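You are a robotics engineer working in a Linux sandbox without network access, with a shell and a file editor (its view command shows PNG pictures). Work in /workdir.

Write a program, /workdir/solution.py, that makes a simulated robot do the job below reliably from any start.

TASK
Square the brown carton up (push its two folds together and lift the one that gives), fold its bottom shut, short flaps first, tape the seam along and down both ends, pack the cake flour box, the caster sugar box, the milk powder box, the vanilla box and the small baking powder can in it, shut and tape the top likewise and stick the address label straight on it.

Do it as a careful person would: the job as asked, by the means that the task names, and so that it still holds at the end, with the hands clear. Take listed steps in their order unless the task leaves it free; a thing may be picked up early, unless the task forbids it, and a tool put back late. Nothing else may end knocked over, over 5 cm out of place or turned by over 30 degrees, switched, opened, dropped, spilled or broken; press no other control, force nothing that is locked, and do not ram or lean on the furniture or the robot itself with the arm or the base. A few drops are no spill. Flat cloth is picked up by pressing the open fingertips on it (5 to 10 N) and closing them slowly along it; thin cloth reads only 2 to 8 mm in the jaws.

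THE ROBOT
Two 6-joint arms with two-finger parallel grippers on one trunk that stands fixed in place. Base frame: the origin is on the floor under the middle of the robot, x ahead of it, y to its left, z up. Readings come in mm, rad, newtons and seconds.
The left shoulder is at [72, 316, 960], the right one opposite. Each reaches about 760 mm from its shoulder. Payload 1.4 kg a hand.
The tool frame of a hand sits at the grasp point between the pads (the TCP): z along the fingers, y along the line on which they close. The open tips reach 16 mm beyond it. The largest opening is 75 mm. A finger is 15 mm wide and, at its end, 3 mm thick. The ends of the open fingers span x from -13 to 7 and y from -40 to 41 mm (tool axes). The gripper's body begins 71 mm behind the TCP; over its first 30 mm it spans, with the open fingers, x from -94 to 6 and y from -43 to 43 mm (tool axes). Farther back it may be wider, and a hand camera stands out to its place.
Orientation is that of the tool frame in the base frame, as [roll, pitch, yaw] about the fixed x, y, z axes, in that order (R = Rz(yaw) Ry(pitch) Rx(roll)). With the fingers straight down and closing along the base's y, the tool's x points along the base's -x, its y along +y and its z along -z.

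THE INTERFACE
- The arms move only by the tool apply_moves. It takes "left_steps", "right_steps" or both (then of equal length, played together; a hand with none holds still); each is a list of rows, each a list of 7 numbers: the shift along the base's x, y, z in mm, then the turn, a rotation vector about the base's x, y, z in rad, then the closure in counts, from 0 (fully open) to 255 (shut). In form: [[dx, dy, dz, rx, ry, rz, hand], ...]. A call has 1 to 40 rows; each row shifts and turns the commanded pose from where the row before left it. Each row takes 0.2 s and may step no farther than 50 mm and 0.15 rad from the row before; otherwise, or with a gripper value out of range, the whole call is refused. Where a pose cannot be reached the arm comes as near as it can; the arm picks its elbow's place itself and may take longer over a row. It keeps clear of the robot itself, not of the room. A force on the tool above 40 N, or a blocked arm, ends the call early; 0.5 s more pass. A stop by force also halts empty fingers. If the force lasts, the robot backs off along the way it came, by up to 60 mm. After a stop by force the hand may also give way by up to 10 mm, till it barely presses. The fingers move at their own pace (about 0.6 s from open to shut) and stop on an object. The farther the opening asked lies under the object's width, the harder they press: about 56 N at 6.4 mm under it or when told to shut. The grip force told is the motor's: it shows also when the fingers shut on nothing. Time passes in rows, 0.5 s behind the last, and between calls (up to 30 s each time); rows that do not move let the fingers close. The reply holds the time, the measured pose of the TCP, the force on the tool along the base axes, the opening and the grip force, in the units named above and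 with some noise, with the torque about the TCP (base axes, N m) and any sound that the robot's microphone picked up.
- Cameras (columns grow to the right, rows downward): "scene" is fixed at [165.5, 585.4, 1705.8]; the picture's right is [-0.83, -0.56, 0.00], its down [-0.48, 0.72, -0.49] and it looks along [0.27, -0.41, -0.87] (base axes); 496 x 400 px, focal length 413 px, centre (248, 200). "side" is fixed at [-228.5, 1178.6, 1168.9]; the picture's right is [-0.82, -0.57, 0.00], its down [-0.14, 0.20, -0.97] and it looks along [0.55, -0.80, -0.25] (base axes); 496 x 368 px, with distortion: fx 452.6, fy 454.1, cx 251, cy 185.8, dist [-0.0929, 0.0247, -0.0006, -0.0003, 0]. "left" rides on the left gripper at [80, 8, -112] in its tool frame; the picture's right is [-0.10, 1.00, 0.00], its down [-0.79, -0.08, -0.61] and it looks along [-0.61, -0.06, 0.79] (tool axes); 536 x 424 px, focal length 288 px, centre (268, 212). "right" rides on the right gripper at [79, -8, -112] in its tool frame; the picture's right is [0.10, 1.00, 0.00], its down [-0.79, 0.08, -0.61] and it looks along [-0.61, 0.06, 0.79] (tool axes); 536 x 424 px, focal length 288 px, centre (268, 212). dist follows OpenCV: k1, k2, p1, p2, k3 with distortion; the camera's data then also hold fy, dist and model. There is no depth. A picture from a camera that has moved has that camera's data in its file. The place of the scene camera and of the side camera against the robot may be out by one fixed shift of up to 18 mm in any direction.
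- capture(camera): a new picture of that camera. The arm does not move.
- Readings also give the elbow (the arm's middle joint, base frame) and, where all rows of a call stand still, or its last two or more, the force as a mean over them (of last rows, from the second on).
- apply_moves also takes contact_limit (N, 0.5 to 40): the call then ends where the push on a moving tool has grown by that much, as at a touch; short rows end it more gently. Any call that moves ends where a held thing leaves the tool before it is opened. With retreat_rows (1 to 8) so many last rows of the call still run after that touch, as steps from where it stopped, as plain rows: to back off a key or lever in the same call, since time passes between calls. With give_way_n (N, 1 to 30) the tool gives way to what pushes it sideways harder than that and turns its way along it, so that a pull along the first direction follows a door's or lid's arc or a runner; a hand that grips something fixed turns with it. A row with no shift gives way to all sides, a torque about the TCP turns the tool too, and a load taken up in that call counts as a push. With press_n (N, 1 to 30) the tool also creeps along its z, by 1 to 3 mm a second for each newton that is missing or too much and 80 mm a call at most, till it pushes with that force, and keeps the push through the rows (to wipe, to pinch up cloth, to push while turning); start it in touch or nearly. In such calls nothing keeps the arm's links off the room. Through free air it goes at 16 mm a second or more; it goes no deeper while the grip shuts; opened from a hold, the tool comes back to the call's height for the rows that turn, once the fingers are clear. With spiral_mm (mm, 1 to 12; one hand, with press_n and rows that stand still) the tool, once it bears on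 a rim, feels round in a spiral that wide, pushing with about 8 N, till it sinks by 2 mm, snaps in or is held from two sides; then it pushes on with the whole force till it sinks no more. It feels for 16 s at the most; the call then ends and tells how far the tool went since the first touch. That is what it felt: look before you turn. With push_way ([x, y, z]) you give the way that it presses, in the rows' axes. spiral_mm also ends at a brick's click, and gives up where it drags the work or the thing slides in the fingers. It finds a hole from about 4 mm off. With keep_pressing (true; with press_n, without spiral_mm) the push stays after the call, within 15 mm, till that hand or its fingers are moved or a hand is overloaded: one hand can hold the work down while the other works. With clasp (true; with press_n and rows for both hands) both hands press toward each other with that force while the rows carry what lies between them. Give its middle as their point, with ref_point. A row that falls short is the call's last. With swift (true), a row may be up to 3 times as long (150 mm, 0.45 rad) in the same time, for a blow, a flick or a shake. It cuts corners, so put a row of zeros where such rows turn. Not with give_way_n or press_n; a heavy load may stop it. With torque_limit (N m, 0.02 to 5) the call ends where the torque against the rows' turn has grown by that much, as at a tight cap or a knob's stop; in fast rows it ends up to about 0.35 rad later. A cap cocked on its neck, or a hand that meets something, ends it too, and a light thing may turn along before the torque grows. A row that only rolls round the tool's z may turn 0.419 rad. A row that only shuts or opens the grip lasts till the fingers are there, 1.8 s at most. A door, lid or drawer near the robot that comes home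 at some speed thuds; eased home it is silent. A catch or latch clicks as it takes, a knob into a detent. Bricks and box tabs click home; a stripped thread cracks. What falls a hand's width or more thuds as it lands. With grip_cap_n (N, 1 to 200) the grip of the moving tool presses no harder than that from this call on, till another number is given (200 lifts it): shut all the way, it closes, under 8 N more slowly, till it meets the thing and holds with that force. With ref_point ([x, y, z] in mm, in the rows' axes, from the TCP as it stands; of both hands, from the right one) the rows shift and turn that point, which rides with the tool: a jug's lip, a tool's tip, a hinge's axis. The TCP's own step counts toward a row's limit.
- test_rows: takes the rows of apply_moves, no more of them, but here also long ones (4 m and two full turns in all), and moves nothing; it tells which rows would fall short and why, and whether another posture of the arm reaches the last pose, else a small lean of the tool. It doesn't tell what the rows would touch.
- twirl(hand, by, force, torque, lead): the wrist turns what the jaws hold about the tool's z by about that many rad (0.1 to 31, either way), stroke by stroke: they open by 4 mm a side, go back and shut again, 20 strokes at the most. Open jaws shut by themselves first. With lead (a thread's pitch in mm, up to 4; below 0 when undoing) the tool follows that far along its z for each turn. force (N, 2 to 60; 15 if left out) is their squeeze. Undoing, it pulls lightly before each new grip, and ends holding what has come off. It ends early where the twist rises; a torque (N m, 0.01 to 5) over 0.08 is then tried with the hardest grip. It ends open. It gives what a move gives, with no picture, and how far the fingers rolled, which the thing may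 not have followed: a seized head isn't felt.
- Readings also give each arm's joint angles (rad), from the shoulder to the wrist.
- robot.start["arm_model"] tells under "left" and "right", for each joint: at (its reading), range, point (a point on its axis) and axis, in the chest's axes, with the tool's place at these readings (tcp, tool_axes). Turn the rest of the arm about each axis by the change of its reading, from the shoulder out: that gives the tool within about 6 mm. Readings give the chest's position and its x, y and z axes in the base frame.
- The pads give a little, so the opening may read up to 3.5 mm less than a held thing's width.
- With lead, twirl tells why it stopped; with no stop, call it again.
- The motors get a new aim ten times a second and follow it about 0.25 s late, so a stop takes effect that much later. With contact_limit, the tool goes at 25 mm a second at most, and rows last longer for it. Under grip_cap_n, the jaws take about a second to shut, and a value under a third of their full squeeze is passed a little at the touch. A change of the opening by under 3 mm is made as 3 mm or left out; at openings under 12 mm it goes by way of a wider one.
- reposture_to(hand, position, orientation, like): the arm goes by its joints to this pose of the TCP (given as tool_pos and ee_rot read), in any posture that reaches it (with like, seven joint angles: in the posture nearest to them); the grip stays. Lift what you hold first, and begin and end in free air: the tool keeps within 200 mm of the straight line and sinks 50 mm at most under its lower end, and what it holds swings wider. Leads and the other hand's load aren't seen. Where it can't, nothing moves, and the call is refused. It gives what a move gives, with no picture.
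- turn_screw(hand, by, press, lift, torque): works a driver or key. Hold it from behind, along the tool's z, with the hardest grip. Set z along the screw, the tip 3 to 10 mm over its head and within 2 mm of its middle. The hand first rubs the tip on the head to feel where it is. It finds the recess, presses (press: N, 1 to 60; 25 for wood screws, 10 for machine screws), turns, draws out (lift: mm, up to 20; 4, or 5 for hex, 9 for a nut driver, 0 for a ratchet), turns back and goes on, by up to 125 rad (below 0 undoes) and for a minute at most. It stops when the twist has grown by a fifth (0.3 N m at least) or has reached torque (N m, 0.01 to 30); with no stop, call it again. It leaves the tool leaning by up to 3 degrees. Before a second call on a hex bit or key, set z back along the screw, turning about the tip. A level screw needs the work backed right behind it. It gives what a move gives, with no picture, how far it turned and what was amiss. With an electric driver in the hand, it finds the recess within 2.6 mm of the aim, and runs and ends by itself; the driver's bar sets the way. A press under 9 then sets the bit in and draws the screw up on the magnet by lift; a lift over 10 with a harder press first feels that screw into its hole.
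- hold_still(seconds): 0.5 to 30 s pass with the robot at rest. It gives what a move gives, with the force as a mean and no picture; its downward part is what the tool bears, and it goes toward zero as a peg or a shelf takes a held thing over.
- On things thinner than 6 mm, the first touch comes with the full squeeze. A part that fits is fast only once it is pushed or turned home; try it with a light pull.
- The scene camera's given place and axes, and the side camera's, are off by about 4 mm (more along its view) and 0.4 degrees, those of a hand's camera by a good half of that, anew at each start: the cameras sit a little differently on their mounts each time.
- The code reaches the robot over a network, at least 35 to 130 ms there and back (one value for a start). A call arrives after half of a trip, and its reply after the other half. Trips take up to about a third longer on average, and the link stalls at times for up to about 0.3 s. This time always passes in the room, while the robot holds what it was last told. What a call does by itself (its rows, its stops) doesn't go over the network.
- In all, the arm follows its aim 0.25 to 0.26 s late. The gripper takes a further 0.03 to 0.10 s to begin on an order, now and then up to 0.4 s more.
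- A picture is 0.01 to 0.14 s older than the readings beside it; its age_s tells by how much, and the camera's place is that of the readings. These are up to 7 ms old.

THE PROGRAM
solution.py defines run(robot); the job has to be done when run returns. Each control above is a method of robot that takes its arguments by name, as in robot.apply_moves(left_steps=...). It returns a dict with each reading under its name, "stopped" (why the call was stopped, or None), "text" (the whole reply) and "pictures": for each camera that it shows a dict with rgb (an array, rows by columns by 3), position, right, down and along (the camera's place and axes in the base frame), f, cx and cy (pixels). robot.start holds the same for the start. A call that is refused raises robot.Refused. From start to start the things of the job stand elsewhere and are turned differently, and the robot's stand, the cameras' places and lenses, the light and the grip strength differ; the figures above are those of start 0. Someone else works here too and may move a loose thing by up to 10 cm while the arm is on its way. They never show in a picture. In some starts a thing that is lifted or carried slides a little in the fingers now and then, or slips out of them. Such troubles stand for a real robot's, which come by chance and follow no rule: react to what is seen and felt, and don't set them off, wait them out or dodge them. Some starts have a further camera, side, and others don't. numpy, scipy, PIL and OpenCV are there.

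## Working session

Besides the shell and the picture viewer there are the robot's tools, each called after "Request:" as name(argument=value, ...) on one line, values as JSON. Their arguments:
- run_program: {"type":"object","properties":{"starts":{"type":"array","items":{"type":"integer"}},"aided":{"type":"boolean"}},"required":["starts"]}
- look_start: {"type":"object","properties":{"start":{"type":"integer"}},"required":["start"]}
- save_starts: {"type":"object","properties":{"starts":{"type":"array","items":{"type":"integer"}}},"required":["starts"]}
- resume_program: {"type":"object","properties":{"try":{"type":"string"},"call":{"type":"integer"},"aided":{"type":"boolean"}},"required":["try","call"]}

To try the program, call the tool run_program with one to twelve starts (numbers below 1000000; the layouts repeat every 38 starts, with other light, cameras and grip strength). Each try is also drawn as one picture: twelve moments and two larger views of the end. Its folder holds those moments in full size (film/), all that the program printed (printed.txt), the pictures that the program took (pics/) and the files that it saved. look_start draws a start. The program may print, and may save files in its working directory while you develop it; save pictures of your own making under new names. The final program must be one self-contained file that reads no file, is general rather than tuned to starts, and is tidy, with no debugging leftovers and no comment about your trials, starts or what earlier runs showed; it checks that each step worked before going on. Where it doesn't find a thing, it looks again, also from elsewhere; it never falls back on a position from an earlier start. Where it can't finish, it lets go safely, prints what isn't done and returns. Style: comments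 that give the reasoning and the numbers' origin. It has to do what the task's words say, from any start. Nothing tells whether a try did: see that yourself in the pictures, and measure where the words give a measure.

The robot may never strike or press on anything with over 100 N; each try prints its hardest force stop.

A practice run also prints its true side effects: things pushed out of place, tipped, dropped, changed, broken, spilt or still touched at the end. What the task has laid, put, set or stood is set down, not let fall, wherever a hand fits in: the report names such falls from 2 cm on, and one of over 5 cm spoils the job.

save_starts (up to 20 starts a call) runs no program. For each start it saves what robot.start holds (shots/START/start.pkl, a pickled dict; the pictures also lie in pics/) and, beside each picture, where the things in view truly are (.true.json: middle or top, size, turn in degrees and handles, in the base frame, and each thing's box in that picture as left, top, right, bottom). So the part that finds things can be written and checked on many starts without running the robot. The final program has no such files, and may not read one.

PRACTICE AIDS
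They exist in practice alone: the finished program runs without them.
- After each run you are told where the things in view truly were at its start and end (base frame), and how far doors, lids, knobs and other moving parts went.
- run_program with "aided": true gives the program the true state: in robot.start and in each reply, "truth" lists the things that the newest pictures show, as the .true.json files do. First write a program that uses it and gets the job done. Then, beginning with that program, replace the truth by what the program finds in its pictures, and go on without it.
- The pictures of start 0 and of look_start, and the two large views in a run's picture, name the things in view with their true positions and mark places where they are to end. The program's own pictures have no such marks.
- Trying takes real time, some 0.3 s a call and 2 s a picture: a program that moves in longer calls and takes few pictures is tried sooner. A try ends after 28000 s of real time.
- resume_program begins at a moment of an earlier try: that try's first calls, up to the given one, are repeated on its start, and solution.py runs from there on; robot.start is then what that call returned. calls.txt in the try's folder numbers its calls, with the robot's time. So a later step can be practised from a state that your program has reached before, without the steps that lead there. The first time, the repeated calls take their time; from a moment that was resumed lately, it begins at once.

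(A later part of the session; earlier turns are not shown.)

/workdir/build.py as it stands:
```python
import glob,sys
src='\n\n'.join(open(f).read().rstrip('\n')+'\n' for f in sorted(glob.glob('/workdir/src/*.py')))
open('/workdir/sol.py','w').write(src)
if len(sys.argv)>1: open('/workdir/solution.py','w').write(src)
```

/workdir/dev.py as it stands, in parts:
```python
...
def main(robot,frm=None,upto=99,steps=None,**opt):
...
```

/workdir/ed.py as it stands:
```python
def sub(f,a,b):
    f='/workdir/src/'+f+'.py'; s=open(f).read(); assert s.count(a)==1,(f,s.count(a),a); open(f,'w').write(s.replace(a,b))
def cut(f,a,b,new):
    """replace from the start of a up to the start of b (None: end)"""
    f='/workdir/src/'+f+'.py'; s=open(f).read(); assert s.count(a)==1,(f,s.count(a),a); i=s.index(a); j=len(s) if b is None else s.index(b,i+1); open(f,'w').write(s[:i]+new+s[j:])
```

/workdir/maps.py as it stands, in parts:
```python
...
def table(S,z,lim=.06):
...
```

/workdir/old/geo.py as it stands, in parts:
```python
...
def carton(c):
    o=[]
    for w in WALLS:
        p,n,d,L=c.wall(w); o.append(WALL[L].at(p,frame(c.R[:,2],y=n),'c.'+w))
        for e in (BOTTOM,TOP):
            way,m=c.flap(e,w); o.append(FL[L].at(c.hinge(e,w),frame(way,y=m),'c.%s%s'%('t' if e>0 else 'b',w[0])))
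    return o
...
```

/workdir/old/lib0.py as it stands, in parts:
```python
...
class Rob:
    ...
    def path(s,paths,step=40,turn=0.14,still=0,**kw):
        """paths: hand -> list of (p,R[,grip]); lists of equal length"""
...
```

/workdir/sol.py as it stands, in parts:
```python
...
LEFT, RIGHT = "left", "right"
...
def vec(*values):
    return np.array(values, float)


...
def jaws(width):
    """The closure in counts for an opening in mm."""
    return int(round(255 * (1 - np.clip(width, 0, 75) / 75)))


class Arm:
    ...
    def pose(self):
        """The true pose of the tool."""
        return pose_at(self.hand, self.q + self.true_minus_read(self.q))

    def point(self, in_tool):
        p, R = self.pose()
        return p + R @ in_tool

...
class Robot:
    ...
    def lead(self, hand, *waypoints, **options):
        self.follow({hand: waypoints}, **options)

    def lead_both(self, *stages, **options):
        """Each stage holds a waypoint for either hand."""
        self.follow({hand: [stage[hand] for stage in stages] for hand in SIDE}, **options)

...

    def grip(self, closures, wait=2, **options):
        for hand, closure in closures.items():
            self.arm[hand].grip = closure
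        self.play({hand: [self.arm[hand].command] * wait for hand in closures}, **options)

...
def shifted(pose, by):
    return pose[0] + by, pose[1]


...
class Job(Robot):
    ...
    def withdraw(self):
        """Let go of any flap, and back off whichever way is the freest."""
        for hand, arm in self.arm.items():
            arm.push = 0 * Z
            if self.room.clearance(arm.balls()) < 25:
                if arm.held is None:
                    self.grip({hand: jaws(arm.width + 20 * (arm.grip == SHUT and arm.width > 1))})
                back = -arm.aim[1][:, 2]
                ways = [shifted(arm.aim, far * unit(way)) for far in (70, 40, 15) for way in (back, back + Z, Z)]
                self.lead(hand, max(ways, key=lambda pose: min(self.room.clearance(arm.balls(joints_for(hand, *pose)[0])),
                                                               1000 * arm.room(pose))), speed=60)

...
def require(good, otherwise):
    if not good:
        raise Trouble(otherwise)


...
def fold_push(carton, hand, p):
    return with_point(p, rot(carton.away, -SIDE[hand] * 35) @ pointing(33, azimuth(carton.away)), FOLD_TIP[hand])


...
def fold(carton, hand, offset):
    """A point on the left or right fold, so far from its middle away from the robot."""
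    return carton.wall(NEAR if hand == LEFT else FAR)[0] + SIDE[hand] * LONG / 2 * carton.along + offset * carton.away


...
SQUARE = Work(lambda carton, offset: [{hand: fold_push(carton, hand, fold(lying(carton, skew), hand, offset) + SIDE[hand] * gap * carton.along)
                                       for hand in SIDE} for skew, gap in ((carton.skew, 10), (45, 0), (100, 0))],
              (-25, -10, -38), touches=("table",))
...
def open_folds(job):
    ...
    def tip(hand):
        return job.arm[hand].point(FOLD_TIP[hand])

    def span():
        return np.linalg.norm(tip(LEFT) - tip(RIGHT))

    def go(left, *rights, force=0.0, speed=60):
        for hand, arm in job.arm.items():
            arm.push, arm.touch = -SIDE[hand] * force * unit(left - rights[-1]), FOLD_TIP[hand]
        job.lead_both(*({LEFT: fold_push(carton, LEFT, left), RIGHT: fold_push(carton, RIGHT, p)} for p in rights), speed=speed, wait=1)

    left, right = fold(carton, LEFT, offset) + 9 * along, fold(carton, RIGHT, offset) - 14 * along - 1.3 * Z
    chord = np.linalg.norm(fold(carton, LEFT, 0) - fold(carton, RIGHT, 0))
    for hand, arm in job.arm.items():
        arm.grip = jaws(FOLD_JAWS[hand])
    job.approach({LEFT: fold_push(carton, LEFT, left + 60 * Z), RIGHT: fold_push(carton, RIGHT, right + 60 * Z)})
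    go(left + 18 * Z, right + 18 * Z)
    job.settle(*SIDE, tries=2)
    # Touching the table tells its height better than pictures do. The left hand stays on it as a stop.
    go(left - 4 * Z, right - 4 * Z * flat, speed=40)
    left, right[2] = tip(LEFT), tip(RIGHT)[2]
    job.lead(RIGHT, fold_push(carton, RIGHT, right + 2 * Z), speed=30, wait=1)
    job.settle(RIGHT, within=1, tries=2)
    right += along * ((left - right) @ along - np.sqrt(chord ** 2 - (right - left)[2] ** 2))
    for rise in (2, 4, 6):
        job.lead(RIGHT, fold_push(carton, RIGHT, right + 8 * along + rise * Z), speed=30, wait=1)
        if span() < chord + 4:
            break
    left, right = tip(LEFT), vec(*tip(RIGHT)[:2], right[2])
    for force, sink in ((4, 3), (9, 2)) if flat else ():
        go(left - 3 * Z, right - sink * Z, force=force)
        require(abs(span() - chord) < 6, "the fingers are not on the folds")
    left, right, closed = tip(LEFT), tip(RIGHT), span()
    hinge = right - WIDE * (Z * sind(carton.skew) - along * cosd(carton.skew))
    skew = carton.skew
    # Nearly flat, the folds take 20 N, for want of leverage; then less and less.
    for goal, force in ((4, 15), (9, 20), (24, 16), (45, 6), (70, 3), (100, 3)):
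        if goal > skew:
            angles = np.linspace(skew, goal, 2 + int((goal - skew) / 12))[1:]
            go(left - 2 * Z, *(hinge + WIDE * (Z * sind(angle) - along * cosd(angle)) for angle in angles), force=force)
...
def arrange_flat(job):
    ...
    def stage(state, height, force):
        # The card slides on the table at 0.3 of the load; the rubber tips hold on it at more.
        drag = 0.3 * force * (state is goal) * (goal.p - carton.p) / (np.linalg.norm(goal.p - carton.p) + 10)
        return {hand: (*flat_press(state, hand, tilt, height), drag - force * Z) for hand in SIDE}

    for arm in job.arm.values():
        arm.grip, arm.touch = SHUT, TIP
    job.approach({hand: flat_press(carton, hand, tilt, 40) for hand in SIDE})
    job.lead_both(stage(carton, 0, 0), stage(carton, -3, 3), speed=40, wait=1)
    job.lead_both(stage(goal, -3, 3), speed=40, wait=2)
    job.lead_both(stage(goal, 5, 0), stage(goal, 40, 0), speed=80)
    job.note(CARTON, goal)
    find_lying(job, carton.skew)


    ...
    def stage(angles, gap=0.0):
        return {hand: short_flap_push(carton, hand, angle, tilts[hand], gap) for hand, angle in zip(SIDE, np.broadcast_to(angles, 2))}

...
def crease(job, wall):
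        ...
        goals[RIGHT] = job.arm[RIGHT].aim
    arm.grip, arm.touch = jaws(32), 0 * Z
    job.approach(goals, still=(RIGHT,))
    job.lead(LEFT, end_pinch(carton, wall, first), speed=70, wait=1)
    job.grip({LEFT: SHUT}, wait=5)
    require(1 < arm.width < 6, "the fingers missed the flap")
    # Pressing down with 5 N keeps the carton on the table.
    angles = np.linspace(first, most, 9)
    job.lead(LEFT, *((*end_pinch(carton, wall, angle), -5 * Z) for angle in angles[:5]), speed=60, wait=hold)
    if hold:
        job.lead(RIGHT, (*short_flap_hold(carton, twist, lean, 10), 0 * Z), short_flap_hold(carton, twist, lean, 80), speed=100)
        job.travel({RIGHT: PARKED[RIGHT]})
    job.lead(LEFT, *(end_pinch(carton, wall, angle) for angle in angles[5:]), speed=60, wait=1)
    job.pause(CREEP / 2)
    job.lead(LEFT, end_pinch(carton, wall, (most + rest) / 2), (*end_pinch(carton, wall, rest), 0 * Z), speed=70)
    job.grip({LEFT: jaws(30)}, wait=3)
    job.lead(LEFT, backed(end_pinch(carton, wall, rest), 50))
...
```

```bash
cd /workdir && cat ed.py lg.sh mall.sh && cat > /tmp/e.py <<'EOF'
from ed import *
sub('i_shut','wait=hold)','wait=int(hold))')
cut('h_erect','    left, right = fold(carton, LEFT, offset) + 9','    for hand, arm in job.arm.items():\n        arm.grip = jaws(FOLD','''    left, right = fold(carton, LEFT, offset) + 5 * along, fold(carton, RIGHT, offset) - 7 * along - 1.3 * Z
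    # The fingertips' corners are blunt: in touch with both folds they read 6 mm less than the folds lie apart.
    chord = np.linalg.norm(fold(carton, LEFT, 0) - fold(carton, RIGHT, 0)) - 6
''')
cut('h_erect','    job.lead(RIGHT, fold_push(carton, RIGHT, right + 2 * Z)','    left, right = tip(LEFT), vec(','''    right += along * ((left - right) @ along - np.sqrt(chord ** 2 - (right - left)[2] ** 2))
    # The right one slides along the table, pressing less and less till its rubber slips.
    for beyond, rise in ((6, -2), (11, -1), (16, 0), (19, 2), (19, 4)):
        job.lead(RIGHT, fold_push(carton, RIGHT, right + beyond * along + rise * Z), speed=30, wait=1)
        if span() < chord + 2:
            break
''')
sub('h_erect','require(abs(span() - chord) < 6,','require(abs(span() - chord) < 8,')
sub('h_erect','((carton.skew, 10), (45, 0), (100, 0))','((carton.skew, 6), (45, 0), (100, 0))')
sub('h_erect','''    job.lead_both(stage(goal, -3, 3), speed=40, wait=2)
    job.lead_both(stage(goal, 5, 0), stage(goal, 40, 0), speed=80)
''','''    job.lead_both(stage(goal, -3, 3), speed=40, wait=2)
    job.catch_up()
    job.relax()
    job.lead_both({hand: shifted(arm.aim, 40 * Z) for hand, arm in job.arm.items()}, speed=80)
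''')
sub('b_robot','''    def grip(self, closures''','''    def catch_up(self, within=3.0):
        """Dragging something, the hands trail their aims: aim beyond by what is still missing."""
        goals = {hand: arm.aim[0] + arm.aim[1] @ arm.touch for hand, arm in self.arm.items()}
        for _ in range(2):
            missing = {hand: (goals[hand] - arm.point(arm.touch)) * [1, 1, 0] for hand, arm in self.arm.items()}
            if max(map(np.linalg.norm, missing.values())) > within:
                self.lead_both({hand: shifted(arm.aim, np.clip(0.8 * missing[hand], -12, 12)) for hand, arm in self.arm.items()}, speed=30, wait=2)

    def relax(self):
        """Both hands at once stop pushing and stay where they are; one alone would let the other lunge."""
        self.lead_both({hand: (*arm.pose(), 0 * Z) for hand, arm in self.arm.items()}, speed=40, wait=1)

    def grip(self, closures''')
sub('g_job','''        for hand, arm in self.arm.items():
            arm.push = 0 * Z
            if self.room''','''        self.relax()
        for hand, arm in self.arm.items():
            if self.room''')
EOF
python3 /tmp/e.py && python3 build.py && cat > solution.py <<'EOF'
from dev import *
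def run(robot): main(robot,upto=7,override=True)
EOF
```

```text
def sub(f,a,b):
    f='/workdir/src/'+f+'.py'; s=open(f).read(); assert s.count(a)==1,(f,s.count(a),a); open(f,'w').write(s.replace(a,b))
def cut(f,a,b,new):
    """replace from the start of a up to the start of b (None: end)"""
    f='/workdir/src/'+f+'.py'; s=open(f).read(); assert s.count(a)==1,(f,s.count(a),a); i=s.index(a); j=len(s) if b is None else s.index(b,i+1); open(f,'w').write(s[:i]+new+s[j:])
for d in /workdir/runs/$1_start${2:-*}; do echo "=== $(basename $d)"; cat $d/log.txt | cut -c1-${W:-230}; done
cd /workdir; export OPENBLAS_NUM_THREADS=1; python3 build.py; rm -f v/m0.txt v/m1.txt
python3 mock.py "list(${1:-range(38)})[::2]" > v/m0.txt 2>&1 &
python3 mock.py "list(${1:-range(38)})[1::2]" > v/m1.txt 2>&1; wait; cat v/m0.txt v/m1.txt | sort -n
```

Request:
run_program(starts=[36,10,17,5], aided=true)

```text
start 36: the program crashed; ended at 0 s after 0 calls; force stops 0; side effects: none; picture: runs/070_start36/film.png
truly, at the start (base frame, mm): brown carton middle [423.0, 95.0, 742.0], turned -88.0 degrees; cake flour box middle [457.0, 333.0, 764.0], turned -170.0 degrees; brown carton inside top [379.0, 94.0, 818.0], turned -88.0 degrees; caster sugar box middle [442.0, 417.0, 761.0], turned -170.0 degrees; milk powder box middle [472.0, 500.0, 759.0], turned -170.0 degrees; vanilla box middle [455.0, 566.0, 758.0], turned -170.0 degrees; small baking powder can middle [365.0, 514.0, 764.0], turned -170.0 degrees; address label middle [393.0, -417.0, 823.0], turned -88.0 degrees; brown carton back bottom flap middle [338.0, -57.0, 751.0], turned to 0.0 degrees (shut 90.0, open 0.0); brown carton front bottom flap middle [334.0, 92.0, 742.0], turned to 0.0 degrees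 (shut 90.0, open 0.0); brown carton left bottom flap middle [337.0, 128.0, 748.0], turned to 0.0 degrees (shut 90.0, open 0.0); brown carton back wall middle [427.0, -55.0, 751.0], turned to 178.0 degrees (shut 90.0, open 0.0); brown carton left wall middle [422.0, 130.0, 748.0], turned to 2.0 degrees (shut 90.0, open 0.0); brown carton back top flap middle [516.0, -53.0, 751.0], turned to 0.0 degrees (shut 90.0, open 0.0); brown carton front top flap middle [512.0, 97.0, 742.0], turned to 0.0 degrees (shut 90.0, open 0.0); brown carton left top flap middle [507.0, 132.0, 748.0], turned to 0.0 degrees (shut 90.0, open 0.0)
truly, at the end (base frame, mm): brown carton middle [423.0, 95.0, 742.0], turned -88.0 degrees; cake flour box middle [457.0, 333.0, 764.0], turned -170.0 degrees; brown carton inside top [379.0, 94.0, 818.0], turned -88.0 degrees; caster sugar box middle [442.0, 417.0, 761.0], turned -170.0 degrees; milk powder box middle [472.0, 500.0, 759.0], turned -170.0 degrees; vanilla box middle [455.0, 566.0, 758.0], turned -170.0 degrees; small baking powder can middle [365.0, 514.0, 764.0], turned -170.0 degrees; address label middle [393.0, -417.0, 823.0], turned -88.0 degrees; brown carton back bottom flap middle [338.0, -57.0, 751.0], turned to 0.0 degrees (shut 90.0, open 0.0); brown carton front bottom flap middle [334.0, 92.0, 742.0], turned to 0.0 degrees (shut 90.0, open 0.0); brown carton left bottom flap middle [337.0, 128.0, 748.0], turned to 0.0 degrees (shut 90.0, open 0.0); brown carton back wall middle [427.0, -55.0, 751.0], turned to 178.0 degrees (shut 90.0, open 0.0); brown carton left wall middle [422.0, 130.0, 748.0], turned to 2.0 degrees (shut 90.0, open 0.0); brown carton back top flap middle [516.0, -53.0, 751.0], turned to 0.0 degrees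 (shut 90.0, open 0.0); brown carton front top flap middle [512.0, 97.0, 742.0], turned to 0.0 degrees (shut 90.0, open 0.0); brown carton left top flap middle [507.0, 132.0, 748.0], turned to 0.0 degrees (shut 90.0, open 0.0)
truly, parts that move: brown carton back bottom flap turns from 90 (shut) to 0 (open) degrees: 0 at the start, 0 to 0 on the way, 0 at the end; brown carton front bottom flap turns from 90 (shut) to 0 (open) degrees: 0 at the start, 0 to 0 on the way, 0 at the end; brown carton left bottom flap turns from 90 (shut) to 0 (open) degrees: 0 at the start, 0 to 0 on the way, 0 at the end; brown carton back wall turns from 90 (shut) to 0 (open) degrees: 178 at the start, 178 to 178 on the way, 178 at the end; brown carton left wall turns from 90 (shut) to 0 (open) degrees: 2 at the start, 2 to 2 on the way, 2 at the end; brown carton back top flap turns from 90 (shut) to 0 (open) degrees: 0 at the start, 0 to 0 on the way, 0 at the end; brown carton front top flap turns from 90 (shut) to 0 (open) degrees: 0 at the start, 0 to 0 on the way, 0 at the end; brown carton left top flap turns from 90 (shut) to 0 (open) degrees: 0 at the start, 0 to 0 on the way, 0 at the end
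Traceback (most recent call last):
  File "solution.py", line 1, in <module>
    from dev import *
ModuleNotFoundError: No module named 'dev'

start 10: the program crashed; ended at 0 s after 0 calls; force stops 0; side effects: none; picture: runs/070_start10/film.png
truly, at the start (base frame, mm): brown carton middle [501.0, 2.0, 742.0], turned -90.0 degrees; cake flour box middle [638.0, 292.0, 764.0], turned -91.0 degrees; brown carton inside top [456.0, 2.0, 818.0], turned -90.0 degrees; caster sugar box middle [553.0, 293.0, 761.0], turned -91.0 degrees; milk powder box middle [477.0, 339.0, 759.0], turned -91.0 degrees; vanilla box middle [409.0, 335.0, 758.0], turned -91.0 degrees; small baking powder can middle [443.0, 237.0, 764.0], turned -91.0 degrees; address label middle [482.0, -496.0, 823.0], turned -86.0 degrees; brown carton back bottom flap middle [413.0, -149.0, 751.0], turned to 0.0 degrees (shut 90.0, open 0.0); brown carton front bottom flap middle [412.0, 1.0, 742.0], turned to 0.0 degrees (shut 90.0, open 0.0); brown carton right bottom flap middle [417.0, -184.0, 744.0], turned to -0.0 degrees (shut 90.0, open 0.0); brown carton left bottom flap middle [415.0, 36.0, 748.0], turned to 0.0 degrees (shut 90.0, open 0.0); brown carton back wall middle [502.0, -148.0, 751.0], turned to 178.0 degrees (shut 90.0, open 0.0); brown carton right wall middle [502.0, -183.0, 744.0], turned to 2.0 degrees (shut 90.0, open 0.0); brown carton left wall middle [500.0, 37.0, 748.0], turned to 2.0 degrees (shut 90.0, open 0.0); brown carton back top flap middle [591.0, -147.0, 751.0], turned to 0.0 degrees (shut 90.0, open 0.0)
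truly, at the end (base frame, mm): brown carton middle [501.0, 2.0, 742.0], turned -90.0 degrees; cake flour box middle [638.0, 292.0, 764.0], turned -91.0 degrees; brown carton inside top [456.0, 2.0, 818.0], turned -90.0 degrees; caster sugar box middle [553.0, 293.0, 761.0], turned -91.0 degrees; milk powder box middle [477.0, 339.0, 759.0], turned -91.0 degrees; vanilla box middle [409.0, 335.0, 758.0], turned -91.0 degrees; small baking powder can middle [443.0, 237.0, 764.0], turned -91.0 degrees; address label middle [482.0, -496.0, 823.0], turned -86.0 degrees; brown carton back bottom flap middle [413.0, -149.0, 751.0], turned to 0.0 degrees (shut 90.0, open 0.0); brown carton front bottom flap middle [412.0, 1.0, 742.0], turned to 0.0 degrees (shut 90.0, open 0.0); brown carton right bottom flap middle [417.0, -184.0, 744.0], turned to -0.0 degrees (shut 90.0, open 0.0); brown carton left bottom flap middle [415.0, 36.0, 748.0], turned to 0.0 degrees (shut 90.0, open 0.0); brown carton back wall middle [502.0, -148.0, 751.0], turned to 178.0 degrees (shut 90.0, open 0.0); brown carton right wall middle [502.0, -183.0, 744.0], turned to 2.0 degrees (shut 90.0, open 0.0); brown carton left wall middle [500.0, 37.0, 748.0], turned to 2.0 degrees (shut 90.0, open 0.0); brown carton back top flap middle [591.0, -147.0, 751.0], turned to 0.0 degrees (shut 90.0, open 0.0)
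truly, parts that move: brown carton back bottom flap turns from 90 (shut) to 0 (open) degrees: 0 at the start, 0 to 0 on the way, 0 at the end; brown carton front bottom flap turns from 90 (shut) to 0 (open) degrees: 0 at the start, 0 to 0 on the way, 0 at the end; brown carton right bottom flap turns from 90 (shut) to 0 (open) degrees: -0 at the start, -0 to -0 on the way, -0 at the end; brown carton left bottom flap turns from 90 (shut) to 0 (open) degrees: 0 at the start, 0 to 0 on the way, 0 at the end; brown carton back wall turns from 90 (shut) to 0 (open) degrees: 178 at the start, 178 to 178 on the way, 178 at the end; brown carton right wall turns from 90 (shut) to 0 (open) degrees: 2 at the start, 2 to 2 on the way, 2 at the end; brown carton left wall turns from 90 (shut) to 0 (open) degrees: 2 at the start, 2 to 2 on the way, 2 at the end; brown carton back top flap turns from 90 (shut) to 0 (open) degrees: 0 at the start, 0 to 0 on the way, 0 at the end
Traceback (most recent call last):
  File "solution.py", line 1, in <module>
    from dev import *
ModuleNotFoundError: No module named 'dev'

start 17: the program crashed; ended at 0 s after 0 calls; force stops 0; side effects: none; picture: runs/070_start17/film.png
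truly, at the start (base frame, mm): brown carton middle [502.0, 124.0, 742.0], turned -91.0 degrees; cake flour box middle [475.0, 328.0, 764.0], turned -177.0 degrees; brown carton inside top [458.0, 125.0, 818.0], turned -91.0 degrees; caster sugar box middle [470.0, 412.0, 761.0], turned -177.0 degrees; milk powder box middle [510.0, 492.0, 759.0], turned -177.0 degrees; vanilla box middle [501.0, 560.0, 758.0], turned -177.0 degrees; small baking powder can middle [405.0, 519.0, 764.0], turned -177.0 degrees; address label middle [431.0, -364.0, 823.0], turned -87.0 degrees; brown carton back bottom flap middle [410.0, -24.0, 751.0], turned to 0.0 degrees (shut 90.0, open 0.0); brown carton right bottom flap middle [413.0, -59.0, 744.0], turned to -0.0 degrees (shut 90.0, open 0.0); brown carton front bottom flap middle [413.0, 126.0, 742.0], turned to 0.0 degrees (shut 90.0, open 0.0); brown carton left bottom flap middle [418.0, 161.0, 748.0], turned to 0.0 degrees (shut 90.0, open 0.0); brown carton back wall middle [499.0, -26.0, 751.0], turned to 178.0 degrees (shut 90.0, open 0.0); brown carton right wall middle [498.0, -61.0, 744.0], turned to 2.0 degrees (shut 90.0, open 0.0); brown carton left wall middle [503.0, 159.0, 748.0], turned to 2.0 degrees (shut 90.0, open 0.0); brown carton back top flap middle [588.0, -28.0, 751.0], turned to 0.0 degrees (shut 90.0, open 0.0)
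truly, at the end (base frame, mm): brown carton middle [502.0, 124.0, 742.0], turned -91.0 degrees; cake flour box middle [475.0, 328.0, 764.0], turned -177.0 degrees; brown carton inside top [458.0, 125.0, 818.0], turned -91.0 degrees; caster sugar box middle [470.0, 412.0, 761.0], turned -177.0 degrees; milk powder box middle [510.0, 492.0, 759.0], turned -177.0 degrees; vanilla box middle [501.0, 560.0, 758.0], turned -177.0 degrees; small baking powder can middle [405.0, 519.0, 764.0], turned -177.0 degrees; address label middle [431.0, -364.0, 823.0], turned -87.0 degrees; brown carton back bottom flap middle [410.0, -24.0, 751.0], turned to 0.0 degrees (shut 90.0, open 0.0); brown carton right bottom flap middle [413.0, -59.0, 744.0], turned to -0.0 degrees (shut 90.0, open 0.0); brown carton front bottom flap middle [413.0, 126.0, 742.0], turned to 0.0 degrees (shut 90.0, open 0.0); brown carton left bottom flap middle [418.0, 161.0, 748.0], turned to 0.0 degrees (shut 90.0, open 0.0); brown carton back wall middle [499.0, -26.0, 751.0], turned to 178.0 degrees (shut 90.0, open 0.0); brown carton right wall middle [498.0, -61.0, 744.0], turned to 2.0 degrees (shut 90.0, open 0.0); brown carton left wall middle [503.0, 159.0, 748.0], turned to 2.0 degrees (shut 90.0, open 0.0); brown carton back top flap middle [588.0, -28.0, 751.0], turned to 0.0 degrees (shut 90.0, open 0.0)
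truly, parts that move: brown carton back bottom flap turns from 90 (shut) to 0 (open) degrees: 0 at the start, 0 to 0 on the way, 0 at the end; brown carton right bottom flap turns from 90 (shut) to 0 (open) degrees: -0 at the start, -0 to -0 on the way, -0 at the end; brown carton front bottom flap turns from 90 (shut) to 0 (open) degrees: 0 at the start, 0 to 0 on the way, 0 at the end; brown carton left bottom flap turns from 90 (shut) to 0 (open) degrees: 0 at the start, 0 to 0 on the way, 0 at the end; brown carton back wall turns from 90 (shut) to 0 (open) degrees: 178 at the start, 178 to 178 on the way, 178 at the end; brown carton right wall turns from 90 (shut) to 0 (open) degrees: 2 at the start, 2 to 2 on the way, 2 at the end; brown carton left wall turns from 90 (shut) to 0 (open) degrees: 2 at the start, 2 to 2 on the way, 2 at the end; brown carton back top flap turns from 90 (shut) to 0 (open) degrees: 0 at the start, 0 to 0 on the way, 0 at the end
Traceback (most recent call last):
  File "solution.py", line 1, in <module>
    from dev import *
ModuleNotFoundError: No module named 'dev'

start 5: the program crashed; ended at 0 s after 0 calls; force stops 0; side effects: none; picture: runs/070_start5/film.png
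truly, at the start (base frame, mm): brown carton middle [459.0, 129.0, 742.0], turned -97.0 degrees; cake flour box middle [605.0, 425.0, 764.0], turned -90.0 degrees; brown carton inside top [415.0, 135.0, 818.0], turned -97.0 degrees; caster sugar box middle [520.0, 425.0, 761.0], turned -90.0 degrees; milk powder box middle [443.0, 470.0, 759.0], turned -90.0 degrees; vanilla box middle [375.0, 465.0, 758.0], turned -90.0 degrees; small baking powder can middle [410.0, 367.0, 764.0], turned -90.0 degrees; address label middle [391.0, -378.0, 823.0], turned -90.0 degrees; brown carton back bottom flap middle [352.0, -8.0, 751.0], turned to 0.0 degrees (shut 90.0, open 0.0); brown carton right bottom flap middle [352.0, -44.0, 744.0], turned to -0.0 degrees (shut 90.0, open 0.0); brown carton back wall middle [440.0, -19.0, 751.0], turned to 178.0 degrees (shut 90.0, open 0.0); brown carton front bottom flap middle [371.0, 141.0, 742.0], turned to 0.0 degrees (shut 90.0, open 0.0); brown carton right wall middle [436.0, -54.0, 744.0], turned to 2.0 degrees (shut 90.0, open 0.0); brown carton left bottom flap middle [379.0, 175.0, 748.0], turned to 0.0 degrees (shut 90.0, open 0.0); brown carton left wall middle [464.0, 164.0, 748.0], turned to 2.0 degrees (shut 90.0, open 0.0); brown carton back top flap middle [528.0, -31.0, 751.0], turned to 0.0 degrees (shut 90.0, open 0.0)
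truly, at the end (base frame, mm): brown carton middle [459.0, 129.0, 742.0], turned -97.0 degrees; cake flour box middle [605.0, 425.0, 764.0], turned -90.0 degrees; brown carton inside top [415.0, 135.0, 818.0], turned -97.0 degrees; caster sugar box middle [520.0, 425.0, 761.0], turned -90.0 degrees; milk powder box middle [443.0, 470.0, 759.0], turned -90.0 degrees; vanilla box middle [375.0, 465.0, 758.0], turned -90.0 degrees; small baking powder can middle [410.0, 367.0, 764.0], turned -90.0 degrees; address label middle [391.0, -378.0, 823.0], turned -90.0 degrees; brown carton back bottom flap middle [352.0, -8.0, 751.0], turned to 0.0 degrees (shut 90.0, open 0.0); brown carton right bottom flap middle [352.0, -44.0, 744.0], turned to -0.0 degrees (shut 90.0, open 0.0); brown carton back wall middle [440.0, -19.0, 751.0], turned to 178.0 degrees (shut 90.0, open 0.0); brown carton front bottom flap middle [371.0, 141.0, 742.0], turned to 0.0 degrees (shut 90.0, open 0.0); brown carton right wall middle [436.0, -54.0, 744.0], turned to 2.0 degrees (shut 90.0, open 0.0); brown carton left bottom flap middle [379.0, 175.0, 748.0], turned to 0.0 degrees (shut 90.0, open 0.0); brown carton left wall middle [464.0, 164.0, 748.0], turned to 2.0 degrees (shut 90.0, open 0.0); brown carton back top flap middle [528.0, -31.0, 751.0], turned to 0.0 degrees (shut 90.0, open 0.0)
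truly, parts that move: brown carton back bottom flap turns from 90 (shut) to 0 (open) degrees: 0 at the start, 0 to 0 on the way, 0 at the end; brown carton right bottom flap turns from 90 (shut) to 0 (open) degrees: -0 at the start, -0 to -0 on the way, -0 at the end; brown carton back wall turns from 90 (shut) to 0 (open) degrees: 178 at the start, 178 to 178 on the way, 178 at the end; brown carton front bottom flap turns from 90 (shut) to 0 (open) degrees: 0 at the start, 0 to 0 on the way, 0 at the end; brown carton right wall turns from 90 (shut) to 0 (open) degrees: 2 at the start, 2 to 2 on the way, 2 at the end; brown carton left bottom flap turns from 90 (shut) to 0 (open) degrees: 0 at the start, 0 to 0 on the way, 0 at the end; brown carton left wall turns from 90 (shut) to 0 (open) degrees: 2 at the start, 2 to 2 on the way, 2 at the end; brown carton back top flap turns from 90 (shut) to 0 (open) degrees: 0 at the start, 0 to 0 on the way, 0 at the end
Traceback (most recent call last):
  File "solution.py", line 1, in <module>
    from dev import *
ModuleNotFoundError: No module named 'dev'
```

```bash
cd /workdir && cat > stub.sh <<'EOF'
cd /workdir; python3 build.py
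cat > solution.py <<E
import sys; sys.path.insert(0,'/workdir')
from dev import *
def run(robot): main(robot,$1)
E
python3 -c "import solution" && echo ok
EOF
bash stub.sh "override=True"
```

```text
ok
```

Request:
run_program(starts=[36,10,17,5], aided=true)

```text
start 36: the program ran to its end; ended at 183 s after 108 calls; force stops 3, the hardest at 50 N; side effects: none; picture: runs/071_start36/film.png
truly, at the start (base frame, mm): brown carton middle [423.0, 95.0, 742.0], turned -88.0 degrees; cake flour box middle [457.0, 333.0, 764.0], turned -170.0 degrees; brown carton inside top [379.0, 94.0, 818.0], turned -88.0 degrees; caster sugar box middle [442.0, 417.0, 761.0], turned -170.0 degrees; milk powder box middle [472.0, 500.0, 759.0], turned -170.0 degrees; vanilla box middle [455.0, 566.0, 758.0], turned -170.0 degrees; small baking powder can middle [365.0, 514.0, 764.0], turned -170.0 degrees; address label middle [393.0, -417.0, 823.0], turned -88.0 degrees; brown carton back bottom flap middle [338.0, -57.0, 751.0], turned to 0.0 degrees (shut 90.0, open 0.0); brown carton front bottom flap middle [334.0, 92.0, 742.0], turned to 0.0 degrees (shut 90.0, open 0.0); brown carton left bottom flap middle [337.0, 128.0, 748.0], turned to 0.0 degrees (shut 90.0, open 0.0); brown carton back wall middle [427.0, -55.0, 751.0], turned to 178.0 degrees (shut 90.0, open 0.0); brown carton left wall middle [422.0, 130.0, 748.0], turned to 2.0 degrees (shut 90.0, open 0.0); brown carton back top flap middle [516.0, -53.0, 751.0], turned to 0.0 degrees (shut 90.0, open 0.0); brown carton front top flap middle [512.0, 97.0, 742.0], turned to 0.0 degrees (shut 90.0, open 0.0); brown carton left top flap middle [507.0, 132.0, 748.0], turned to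 0.0 degrees (shut 90.0, open 0.0)
truly, at the end (base frame, mm): brown carton middle [424.0, 97.0, 742.0], turned -89.0 degrees; cake flour box middle [457.0, 333.0, 764.0], turned -170.0 degrees; brown carton inside top [379.0, 96.0, 818.0], turned -89.0 degrees; caster sugar box middle [442.0, 417.0, 761.0], turned -170.0 degrees; milk powder box middle [472.0, 500.0, 759.0], turned -170.0 degrees; vanilla box middle [455.0, 566.0, 758.0], turned -170.0 degrees; small baking powder can middle [365.0, 514.0, 764.0], turned -170.0 degrees; address label middle [393.0, -417.0, 823.0], turned -88.0 degrees; brown carton back bottom flap middle [338.0, -55.0, 751.0], turned to 0.0 degrees (shut 90.0, open 0.0); brown carton front bottom flap middle [335.0, 95.0, 742.0], turned to 0.0 degrees (shut 90.0, open 0.0); brown carton left bottom flap middle [338.0, 130.0, 748.0], turned to 0.0 degrees (shut 90.0, open 0.0); brown carton back wall middle [427.0, -53.0, 751.0], turned to 178.0 degrees (shut 90.0, open 0.0); brown carton left wall middle [423.0, 132.0, 748.0], turned to 2.0 degrees (shut 90.0, open 0.0); brown carton right top flap middle [513.0, -86.0, 744.0], turned to -0.0 degrees (shut 90.0, open 0.0); brown carton back top flap middle [516.0, -51.0, 751.0], turned to 0.0 degrees (shut 90.0, open 0.0); brown carton left top flap middle [508.0, 134.0, 748.0], turned to 0.0 degrees (shut 90.0, open 0.0)
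truly, parts that move: brown carton back bottom flap turns from 90 (shut) to 0 (open) degrees: 0 at the start, 0 to 0 on the way, 0 at the end; brown carton front bottom flap turns from 90 (shut) to 0 (open) degrees: 0 at the start, 0 to 0 on the way, 0 at the end; brown carton left bottom flap turns from 90 (shut) to 0 (open) degrees: 0 at the start, 0 to 0 on the way, 0 at the end; brown carton back wall turns from 90 (shut) to 0 (open) degrees: 178 at the start, 178 to 178 on the way, 178 at the end; brown carton left wall turns from 90 (shut) to 0 (open) degrees: 2 at the start, 2 to 2 on the way, 2 at the end; brown carton back top flap turns from 90 (shut) to 0 (open) degrees: 0 at the start, 0 to 0 on the way, 0 at the end; brown carton front top flap turns from 90 (shut) to 0 (open) degrees: 0 at the start, 0 to 0 on the way, 0 at the end; brown carton left top flap turns from 90 (shut) to 0 (open) degrees: 0 at the start, 0 to 0 on the way, 0 at the end

start 10: the program ran to its end; ended at 847 s after 433 calls; force stops 0; side effects: none; picture: runs/071_start10/film.png
truly, at the start (base frame, mm): brown carton middle [501.0, 2.0, 742.0], turned -90.0 degrees; cake flour box middle [638.0, 292.0, 764.0], turned -91.0 degrees; brown carton inside top [456.0, 2.0, 818.0], turned -90.0 degrees; caster sugar box middle [553.0, 293.0, 761.0], turned -91.0 degrees; milk powder box middle [477.0, 339.0, 759.0], turned -91.0 degrees; vanilla box middle [409.0, 335.0, 758.0], turned -91.0 degrees; small baking powder can middle [443.0, 237.0, 764.0], turned -91.0 degrees; address label middle [482.0, -496.0, 823.0], turned -86.0 degrees; brown carton back bottom flap middle [413.0, -149.0, 751.0], turned to 0.0 degrees (shut 90.0, open 0.0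); brown carton front bottom flap middle [412.0, 1.0, 742.0], turned to 0.0 degrees (shut 90.0, open 0.0); brown carton right bottom flap middle [417.0, -184.0, 744.0], turned to -0.0 degrees (shut 90.0, open 0.0); brown carton left bottom flap middle [415.0, 36.0, 748.0], turned to 0.0 degrees (shut 90.0, open 0.0); brown carton back wall middle [502.0, -148.0, 751.0], turned to 178.0 degrees (shut 90.0, open 0.0); brown carton right wall middle [502.0, -183.0, 744.0], turned to 2.0 degrees (shut 90.0, open 0.0); brown carton left wall middle [500.0, 37.0, 748.0], turned to 2.0 degrees (shut 90.0, open 0.0); brown carton back top flap middle [591.0, -147.0, 751.0], turned to 0.0 degrees (shut 90.0, open 0.0)
truly, at the end (base frame, mm): brown carton middle [363.0, -28.0, 792.0], turned 125.0 degrees; cake flour box middle [473.0, 1.0, 767.0], turned -57.0 degrees; brown carton inside top [426.0, 16.0, 748.0], turned 125.0 degrees; caster sugar box middle [553.0, 293.0, 761.0], turned -91.0 degrees; milk powder box middle [477.0, 339.0, 759.0], turned -91.0 degrees; vanilla box middle [409.0, 335.0, 758.0], turned -91.0 degrees; small baking powder can middle [443.0, 237.0, 764.0], turned -91.0 degrees; address label middle [482.0, -496.0, 823.0], turned -86.0 degrees; brown carton right top flap middle [354.0, 120.0, 875.0], turned to -19.6 degrees (shut 90.0, open 0.0); brown carton back top flap middle [492.0, 65.0, 881.0], turned to -8.1 degrees (shut 90.0, open 0.0); brown carton right wall middle [362.0, 110.0, 792.0], turned to 88.7 degrees (shut 90.0, open 0.0); label feeder middle [508.0, -495.0, 785.0], turned -86.0 degrees; brown carton back wall middle [487.0, 62.0, 792.0], turned to 91.3 degrees (shut 90.0, open 0.0); white goods tray middle [528.0, 294.0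, 746.0], turned -91.0 degrees; brown carton right bottom flap middle [384.0, 78.0, 746.0], turned to 89.9 degrees (shut 90.0, open 0.0); brown carton front top flap middle [357.0, -32.0, 881.0], turned to -11.0 degrees (shut 90.0, open 0.0)
truly, parts that move: brown carton back bottom flap turns from 90 (shut) to 0 (open) degrees: 0 at the start, -3.6 to 90.4 on the way, 90.2 at the end; brown carton front bottom flap turns from 90 (shut) to 0 (open) degrees: 0 at the start, -1.5 to 90.4 on the way, 90.2 at the end; brown carton right bottom flap turns from 90 (shut) to 0 (open) degrees: -0 at the start, -0 to 151.3 on the way, 89.9 at the end; brown carton left bottom flap turns from 90 (shut) to 0 (open) degrees: 0 at the start, 0 to 137.6 on the way, 89.9 at the end; brown carton back wall turns from 90 (shut) to 0 (open) degrees: 178 at the start, 45 to 178 on the way, 91.3 at the end; brown carton right wall turns from 90 (shut) to 0 (open) degrees: 2 at the start, 2 to 135 on the way, 88.7 at the end; brown carton left wall turns from 90 (shut) to 0 (open) degrees: 2 at the start, 2 to 135 on the way, 88.7 at the end; brown carton back top flap turns from 90 (shut) to 0 (open) degrees: 0 at the start, -19.5 to 8.3 on the way, -8.1 at the end

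start 17: the program ran to its end; ended at 269 s after 139 calls; force stops 0; side effects: none; picture: runs/071_start17/film.png
truly, at the start (base frame, mm): brown carton middle [502.0, 124.0, 742.0], turned -91.0 degrees; cake flour box middle [475.0, 328.0, 764.0], turned -177.0 degrees; brown carton inside top [458.0, 125.0, 818.0], turned -91.0 degrees; caster sugar box middle [470.0, 412.0, 761.0], turned -177.0 degrees; milk powder box middle [510.0, 492.0, 759.0], turned -177.0 degrees; vanilla box middle [501.0, 560.0, 758.0], turned -177.0 degrees; small baking powder can middle [405.0, 519.0, 764.0], turned -177.0 degrees; address label middle [431.0, -364.0, 823.0], turned -87.0 degrees; brown carton back bottom flap middle [410.0, -24.0, 751.0], turned to 0.0 degrees (shut 90.0, open 0.0); brown carton right bottom flap middle [413.0, -59.0, 744.0], turned to -0.0 degrees (shut 90.0, open 0.0); brown carton front bottom flap middle [413.0, 126.0, 742.0], turned to 0.0 degrees (shut 90.0, open 0.0); brown carton left bottom flap middle [418.0, 161.0, 748.0], turned to 0.0 degrees (shut 90.0, open 0.0); brown carton back wall middle [499.0, -26.0, 751.0], turned to 178.0 degrees (shut 90.0, open 0.0); brown carton right wall middle [498.0, -61.0, 744.0], turned to 2.0 degrees (shut 90.0, open 0.0); brown carton left wall middle [503.0, 159.0, 748.0], turned to 2.0 degrees (shut 90.0, open 0.0); brown carton back top flap middle [588.0, -28.0, 751.0], turned to 0.0 degrees (shut 90.0, open 0.0)
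truly, at the end (base frame, mm): brown carton middle [335.0, -53.0, 866.0], turned -34.0 degrees; cake flour box middle [475.0, 329.0, 764.0], turned -176.0 degrees; brown carton inside top [378.0, 11.0, 911.0], turned -34.0 degrees; caster sugar box middle [470.0, 413.0, 761.0], turned -177.0 degrees; milk powder box middle [510.0, 492.0, 759.0], turned -177.0 degrees; vanilla box middle [501.0, 560.0, 758.0], turned -177.0 degrees; small baking powder can middle [405.0, 519.0, 764.0], turned -177.0 degrees; address label middle [431.0, -364.0, 823.0], turned -87.0 degrees; brown carton left bottom flap middle [308.0, 50.0, 951.0], turned to 8.8 degrees (shut 90.0, open 0.0); brown carton front bottom flap middle [335.0, -54.0, 955.0], turned to -1.4 degrees (shut 90.0, open 0.0); brown carton left wall middle [305.0, 55.0, 866.0], turned to 69.4 degrees (shut 90.0, open 0.0); brown carton right bottom flap middle [483.0, -62.0, 950.0], turned to 17.3 degrees (shut 90.0, open 0.0); brown carton back bottom flap middle [462.0, 41.0, 955.0], turned to -6.4 degrees (shut 90.0, open 0.0); brown carton right wall middle [490.0, -71.0, 866.0], turned to 69.4 degrees (shut 90.0, open 0.0); brown carton back wall middle [459.0, 37.0, 866.0], turned to 110.6 degrees (shut 90.0, open 0.0); brown carton left top flap middle [305.0, 54.0, 782.0], turned to 1.0 degrees (shut 90.0, open 0.0)
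truly, parts that move: brown carton back bottom flap turns from 90 (shut) to 0 (open) degrees: 0 at the start, -11.4 to 0 on the way, -6.4 at the end; brown carton right bottom flap turns from 90 (shut) to 0 (open) degrees: -0 at the start, -0 to 29.7 on the way, 17.3 at the end; brown carton front bottom flap turns from 90 (shut) to 0 (open) degrees: 0 at the start, -8.3 to 0 on the way, -1.4 at the end; brown carton left bottom flap turns from 90 (shut) to 0 (open) degrees: 0 at the start, 0 to 25.5 on the way, 8.8 at the end; brown carton back wall turns from 90 (shut) to 0 (open) degrees: 178 at the start, 45 to 178 on the way, 110.6 at the end; brown carton right wall turns from 90 (shut) to 0 (open) degrees: 2 at the start, 2 to 135 on the way, 69.4 at the end; brown carton left wall turns from 90 (shut) to 0 (open) degrees: 2 at the start, 2 to 135 on the way, 69.4 at the end; brown carton back top flap turns from 90 (shut) to 0 (open) degrees: 0 at the start, 0 to 0 on the way, -0 at the end

start 5: the program ran to its end; ended at 797 s after 407 calls; force stops 0; side effects: none; picture: runs/071_start5/film.png
truly, at the start (base frame, mm): brown carton middle [459.0, 129.0, 742.0], turned -97.0 degrees; cake flour box middle [605.0, 425.0, 764.0], turned -90.0 degrees; brown carton inside top [415.0, 135.0, 818.0], turned -97.0 degrees; caster sugar box middle [520.0, 425.0, 761.0], turned -90.0 degrees; milk powder box middle [443.0, 470.0, 759.0], turned -90.0 degrees; vanilla box middle [375.0, 465.0, 758.0], turned -90.0 degrees; small baking powder can middle [410.0, 367.0, 764.0], turned -90.0 degrees; address label middle [391.0, -378.0, 823.0], turned -90.0 degrees; brown carton back bottom flap middle [352.0, -8.0, 751.0], turned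 to 0.0 degrees (shut 90.0, open 0.0); brown carton right bottom flap middle [352.0, -44.0, 744.0], turned to -0.0 degrees (shut 90.0, open 0.0); brown carton back wall middle [440.0, -19.0, 751.0], turned to 178.0 degrees (shut 90.0, open 0.0); brown carton front bottom flap middle [371.0, 141.0, 742.0], turned to 0.0 degrees (shut 90.0, open 0.0); brown carton right wall middle [436.0, -54.0, 744.0], turned to 2.0 degrees (shut 90.0, open 0.0); brown carton left bottom flap middle [379.0, 175.0, 748.0], turned to 0.0 degrees (shut 90.0, open 0.0); brown carton left wall middle [464.0, 164.0, 748.0], turned to 2.0 degrees (shut 90.0, open 0.0); brown carton back top flap middle [528.0, -31.0, 751.0], turned to 0.0 degrees (shut 90.0, open 0.0)
truly, at the end (base frame, mm): brown carton middle [371.0, 32.0, 792.0], turned 110.0 degrees; cake flour box middle [605.0, 425.0, 764.0], turned -90.0 degrees; brown carton inside top [443.0, 58.0, 748.0], turned 110.0 degrees; caster sugar box middle [520.0, 425.0, 761.0], turned -90.0 degrees; milk powder box middle [443.0, 470.0, 759.0], turned -90.0 degrees; vanilla box middle [375.0, 465.0, 758.0], turned -90.0 degrees; small baking powder can middle [410.0, 367.0, 764.0], turned -90.0 degrees; address label middle [391.0, -378.0, 823.0], turned -90.0 degrees; brown carton front top flap middle [365.0, 29.0, 881.0], turned to -10.1 degrees (shut 90.0, open 0.0); brown carton right top flap middle [399.0, 176.0, 876.0], turned to -17.0 degrees (shut 90.0, open 0.0); brown carton left top flap middle [485.0, -54.0, 876.0], turned to -16.9 degrees (shut 90.0, open 0.0); brown carton right wall middle [404.0, 166.0, 792.0], turned to 87.5 degrees (shut 90.0, open 0.0); brown carton left wall middle [481.0, -44.0, 792.0], turned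 to 87.5 degrees (shut 90.0, open 0.0); brown carton back top flap middle [518.0, 92.0, 881.0], turned to -7.3 degrees (shut 90.0, open 0.0); brown carton right bottom flap middle [418.0, 131.0, 746.0], turned to 89.9 degrees (shut 90.0, open 0.0); brown carton left bottom flap middle [466.0, -9.0, 746.0], turned to 89.9 degrees (shut 90.0, open 0.0)
truly, parts that move: brown carton back bottom flap turns from 90 (shut) to 0 (open) degrees: 0 at the start, -10.6 to 90.3 on the way, 90.3 at the end; brown carton right bottom flap turns from 90 (shut) to 0 (open) degrees: -0 at the start, -0 to 144.5 on the way, 89.9 at the end; brown carton back wall turns from 90 (shut) to 0 (open) degrees: 178 at the start, 45 to 178 on the way, 92.5 at the end; brown carton front bottom flap turns from 90 (shut) to 0 (open) degrees: 0 at the start, -1.5 to 90.3 on the way, 90.2 at the end; brown carton right wall turns from 90 (shut) to 0 (open) degrees: 2 at the start, 2 to 135 on the way, 87.5 at the end; brown carton left bottom flap turns from 90 (shut) to 0 (open) degrees: 0 at the start, 0 to 146.5 on the way, 89.9 at the end; brown carton left wall turns from 90 (shut) to 0 (open) degrees: 2 at the start, 2 to 135 on the way, 87.5 at the end; brown carton back top flap turns from 90 (shut) to 0 (open) degrees: 0 at the start, -18.6 to 7.9 on the way, -7.3 at the end
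```

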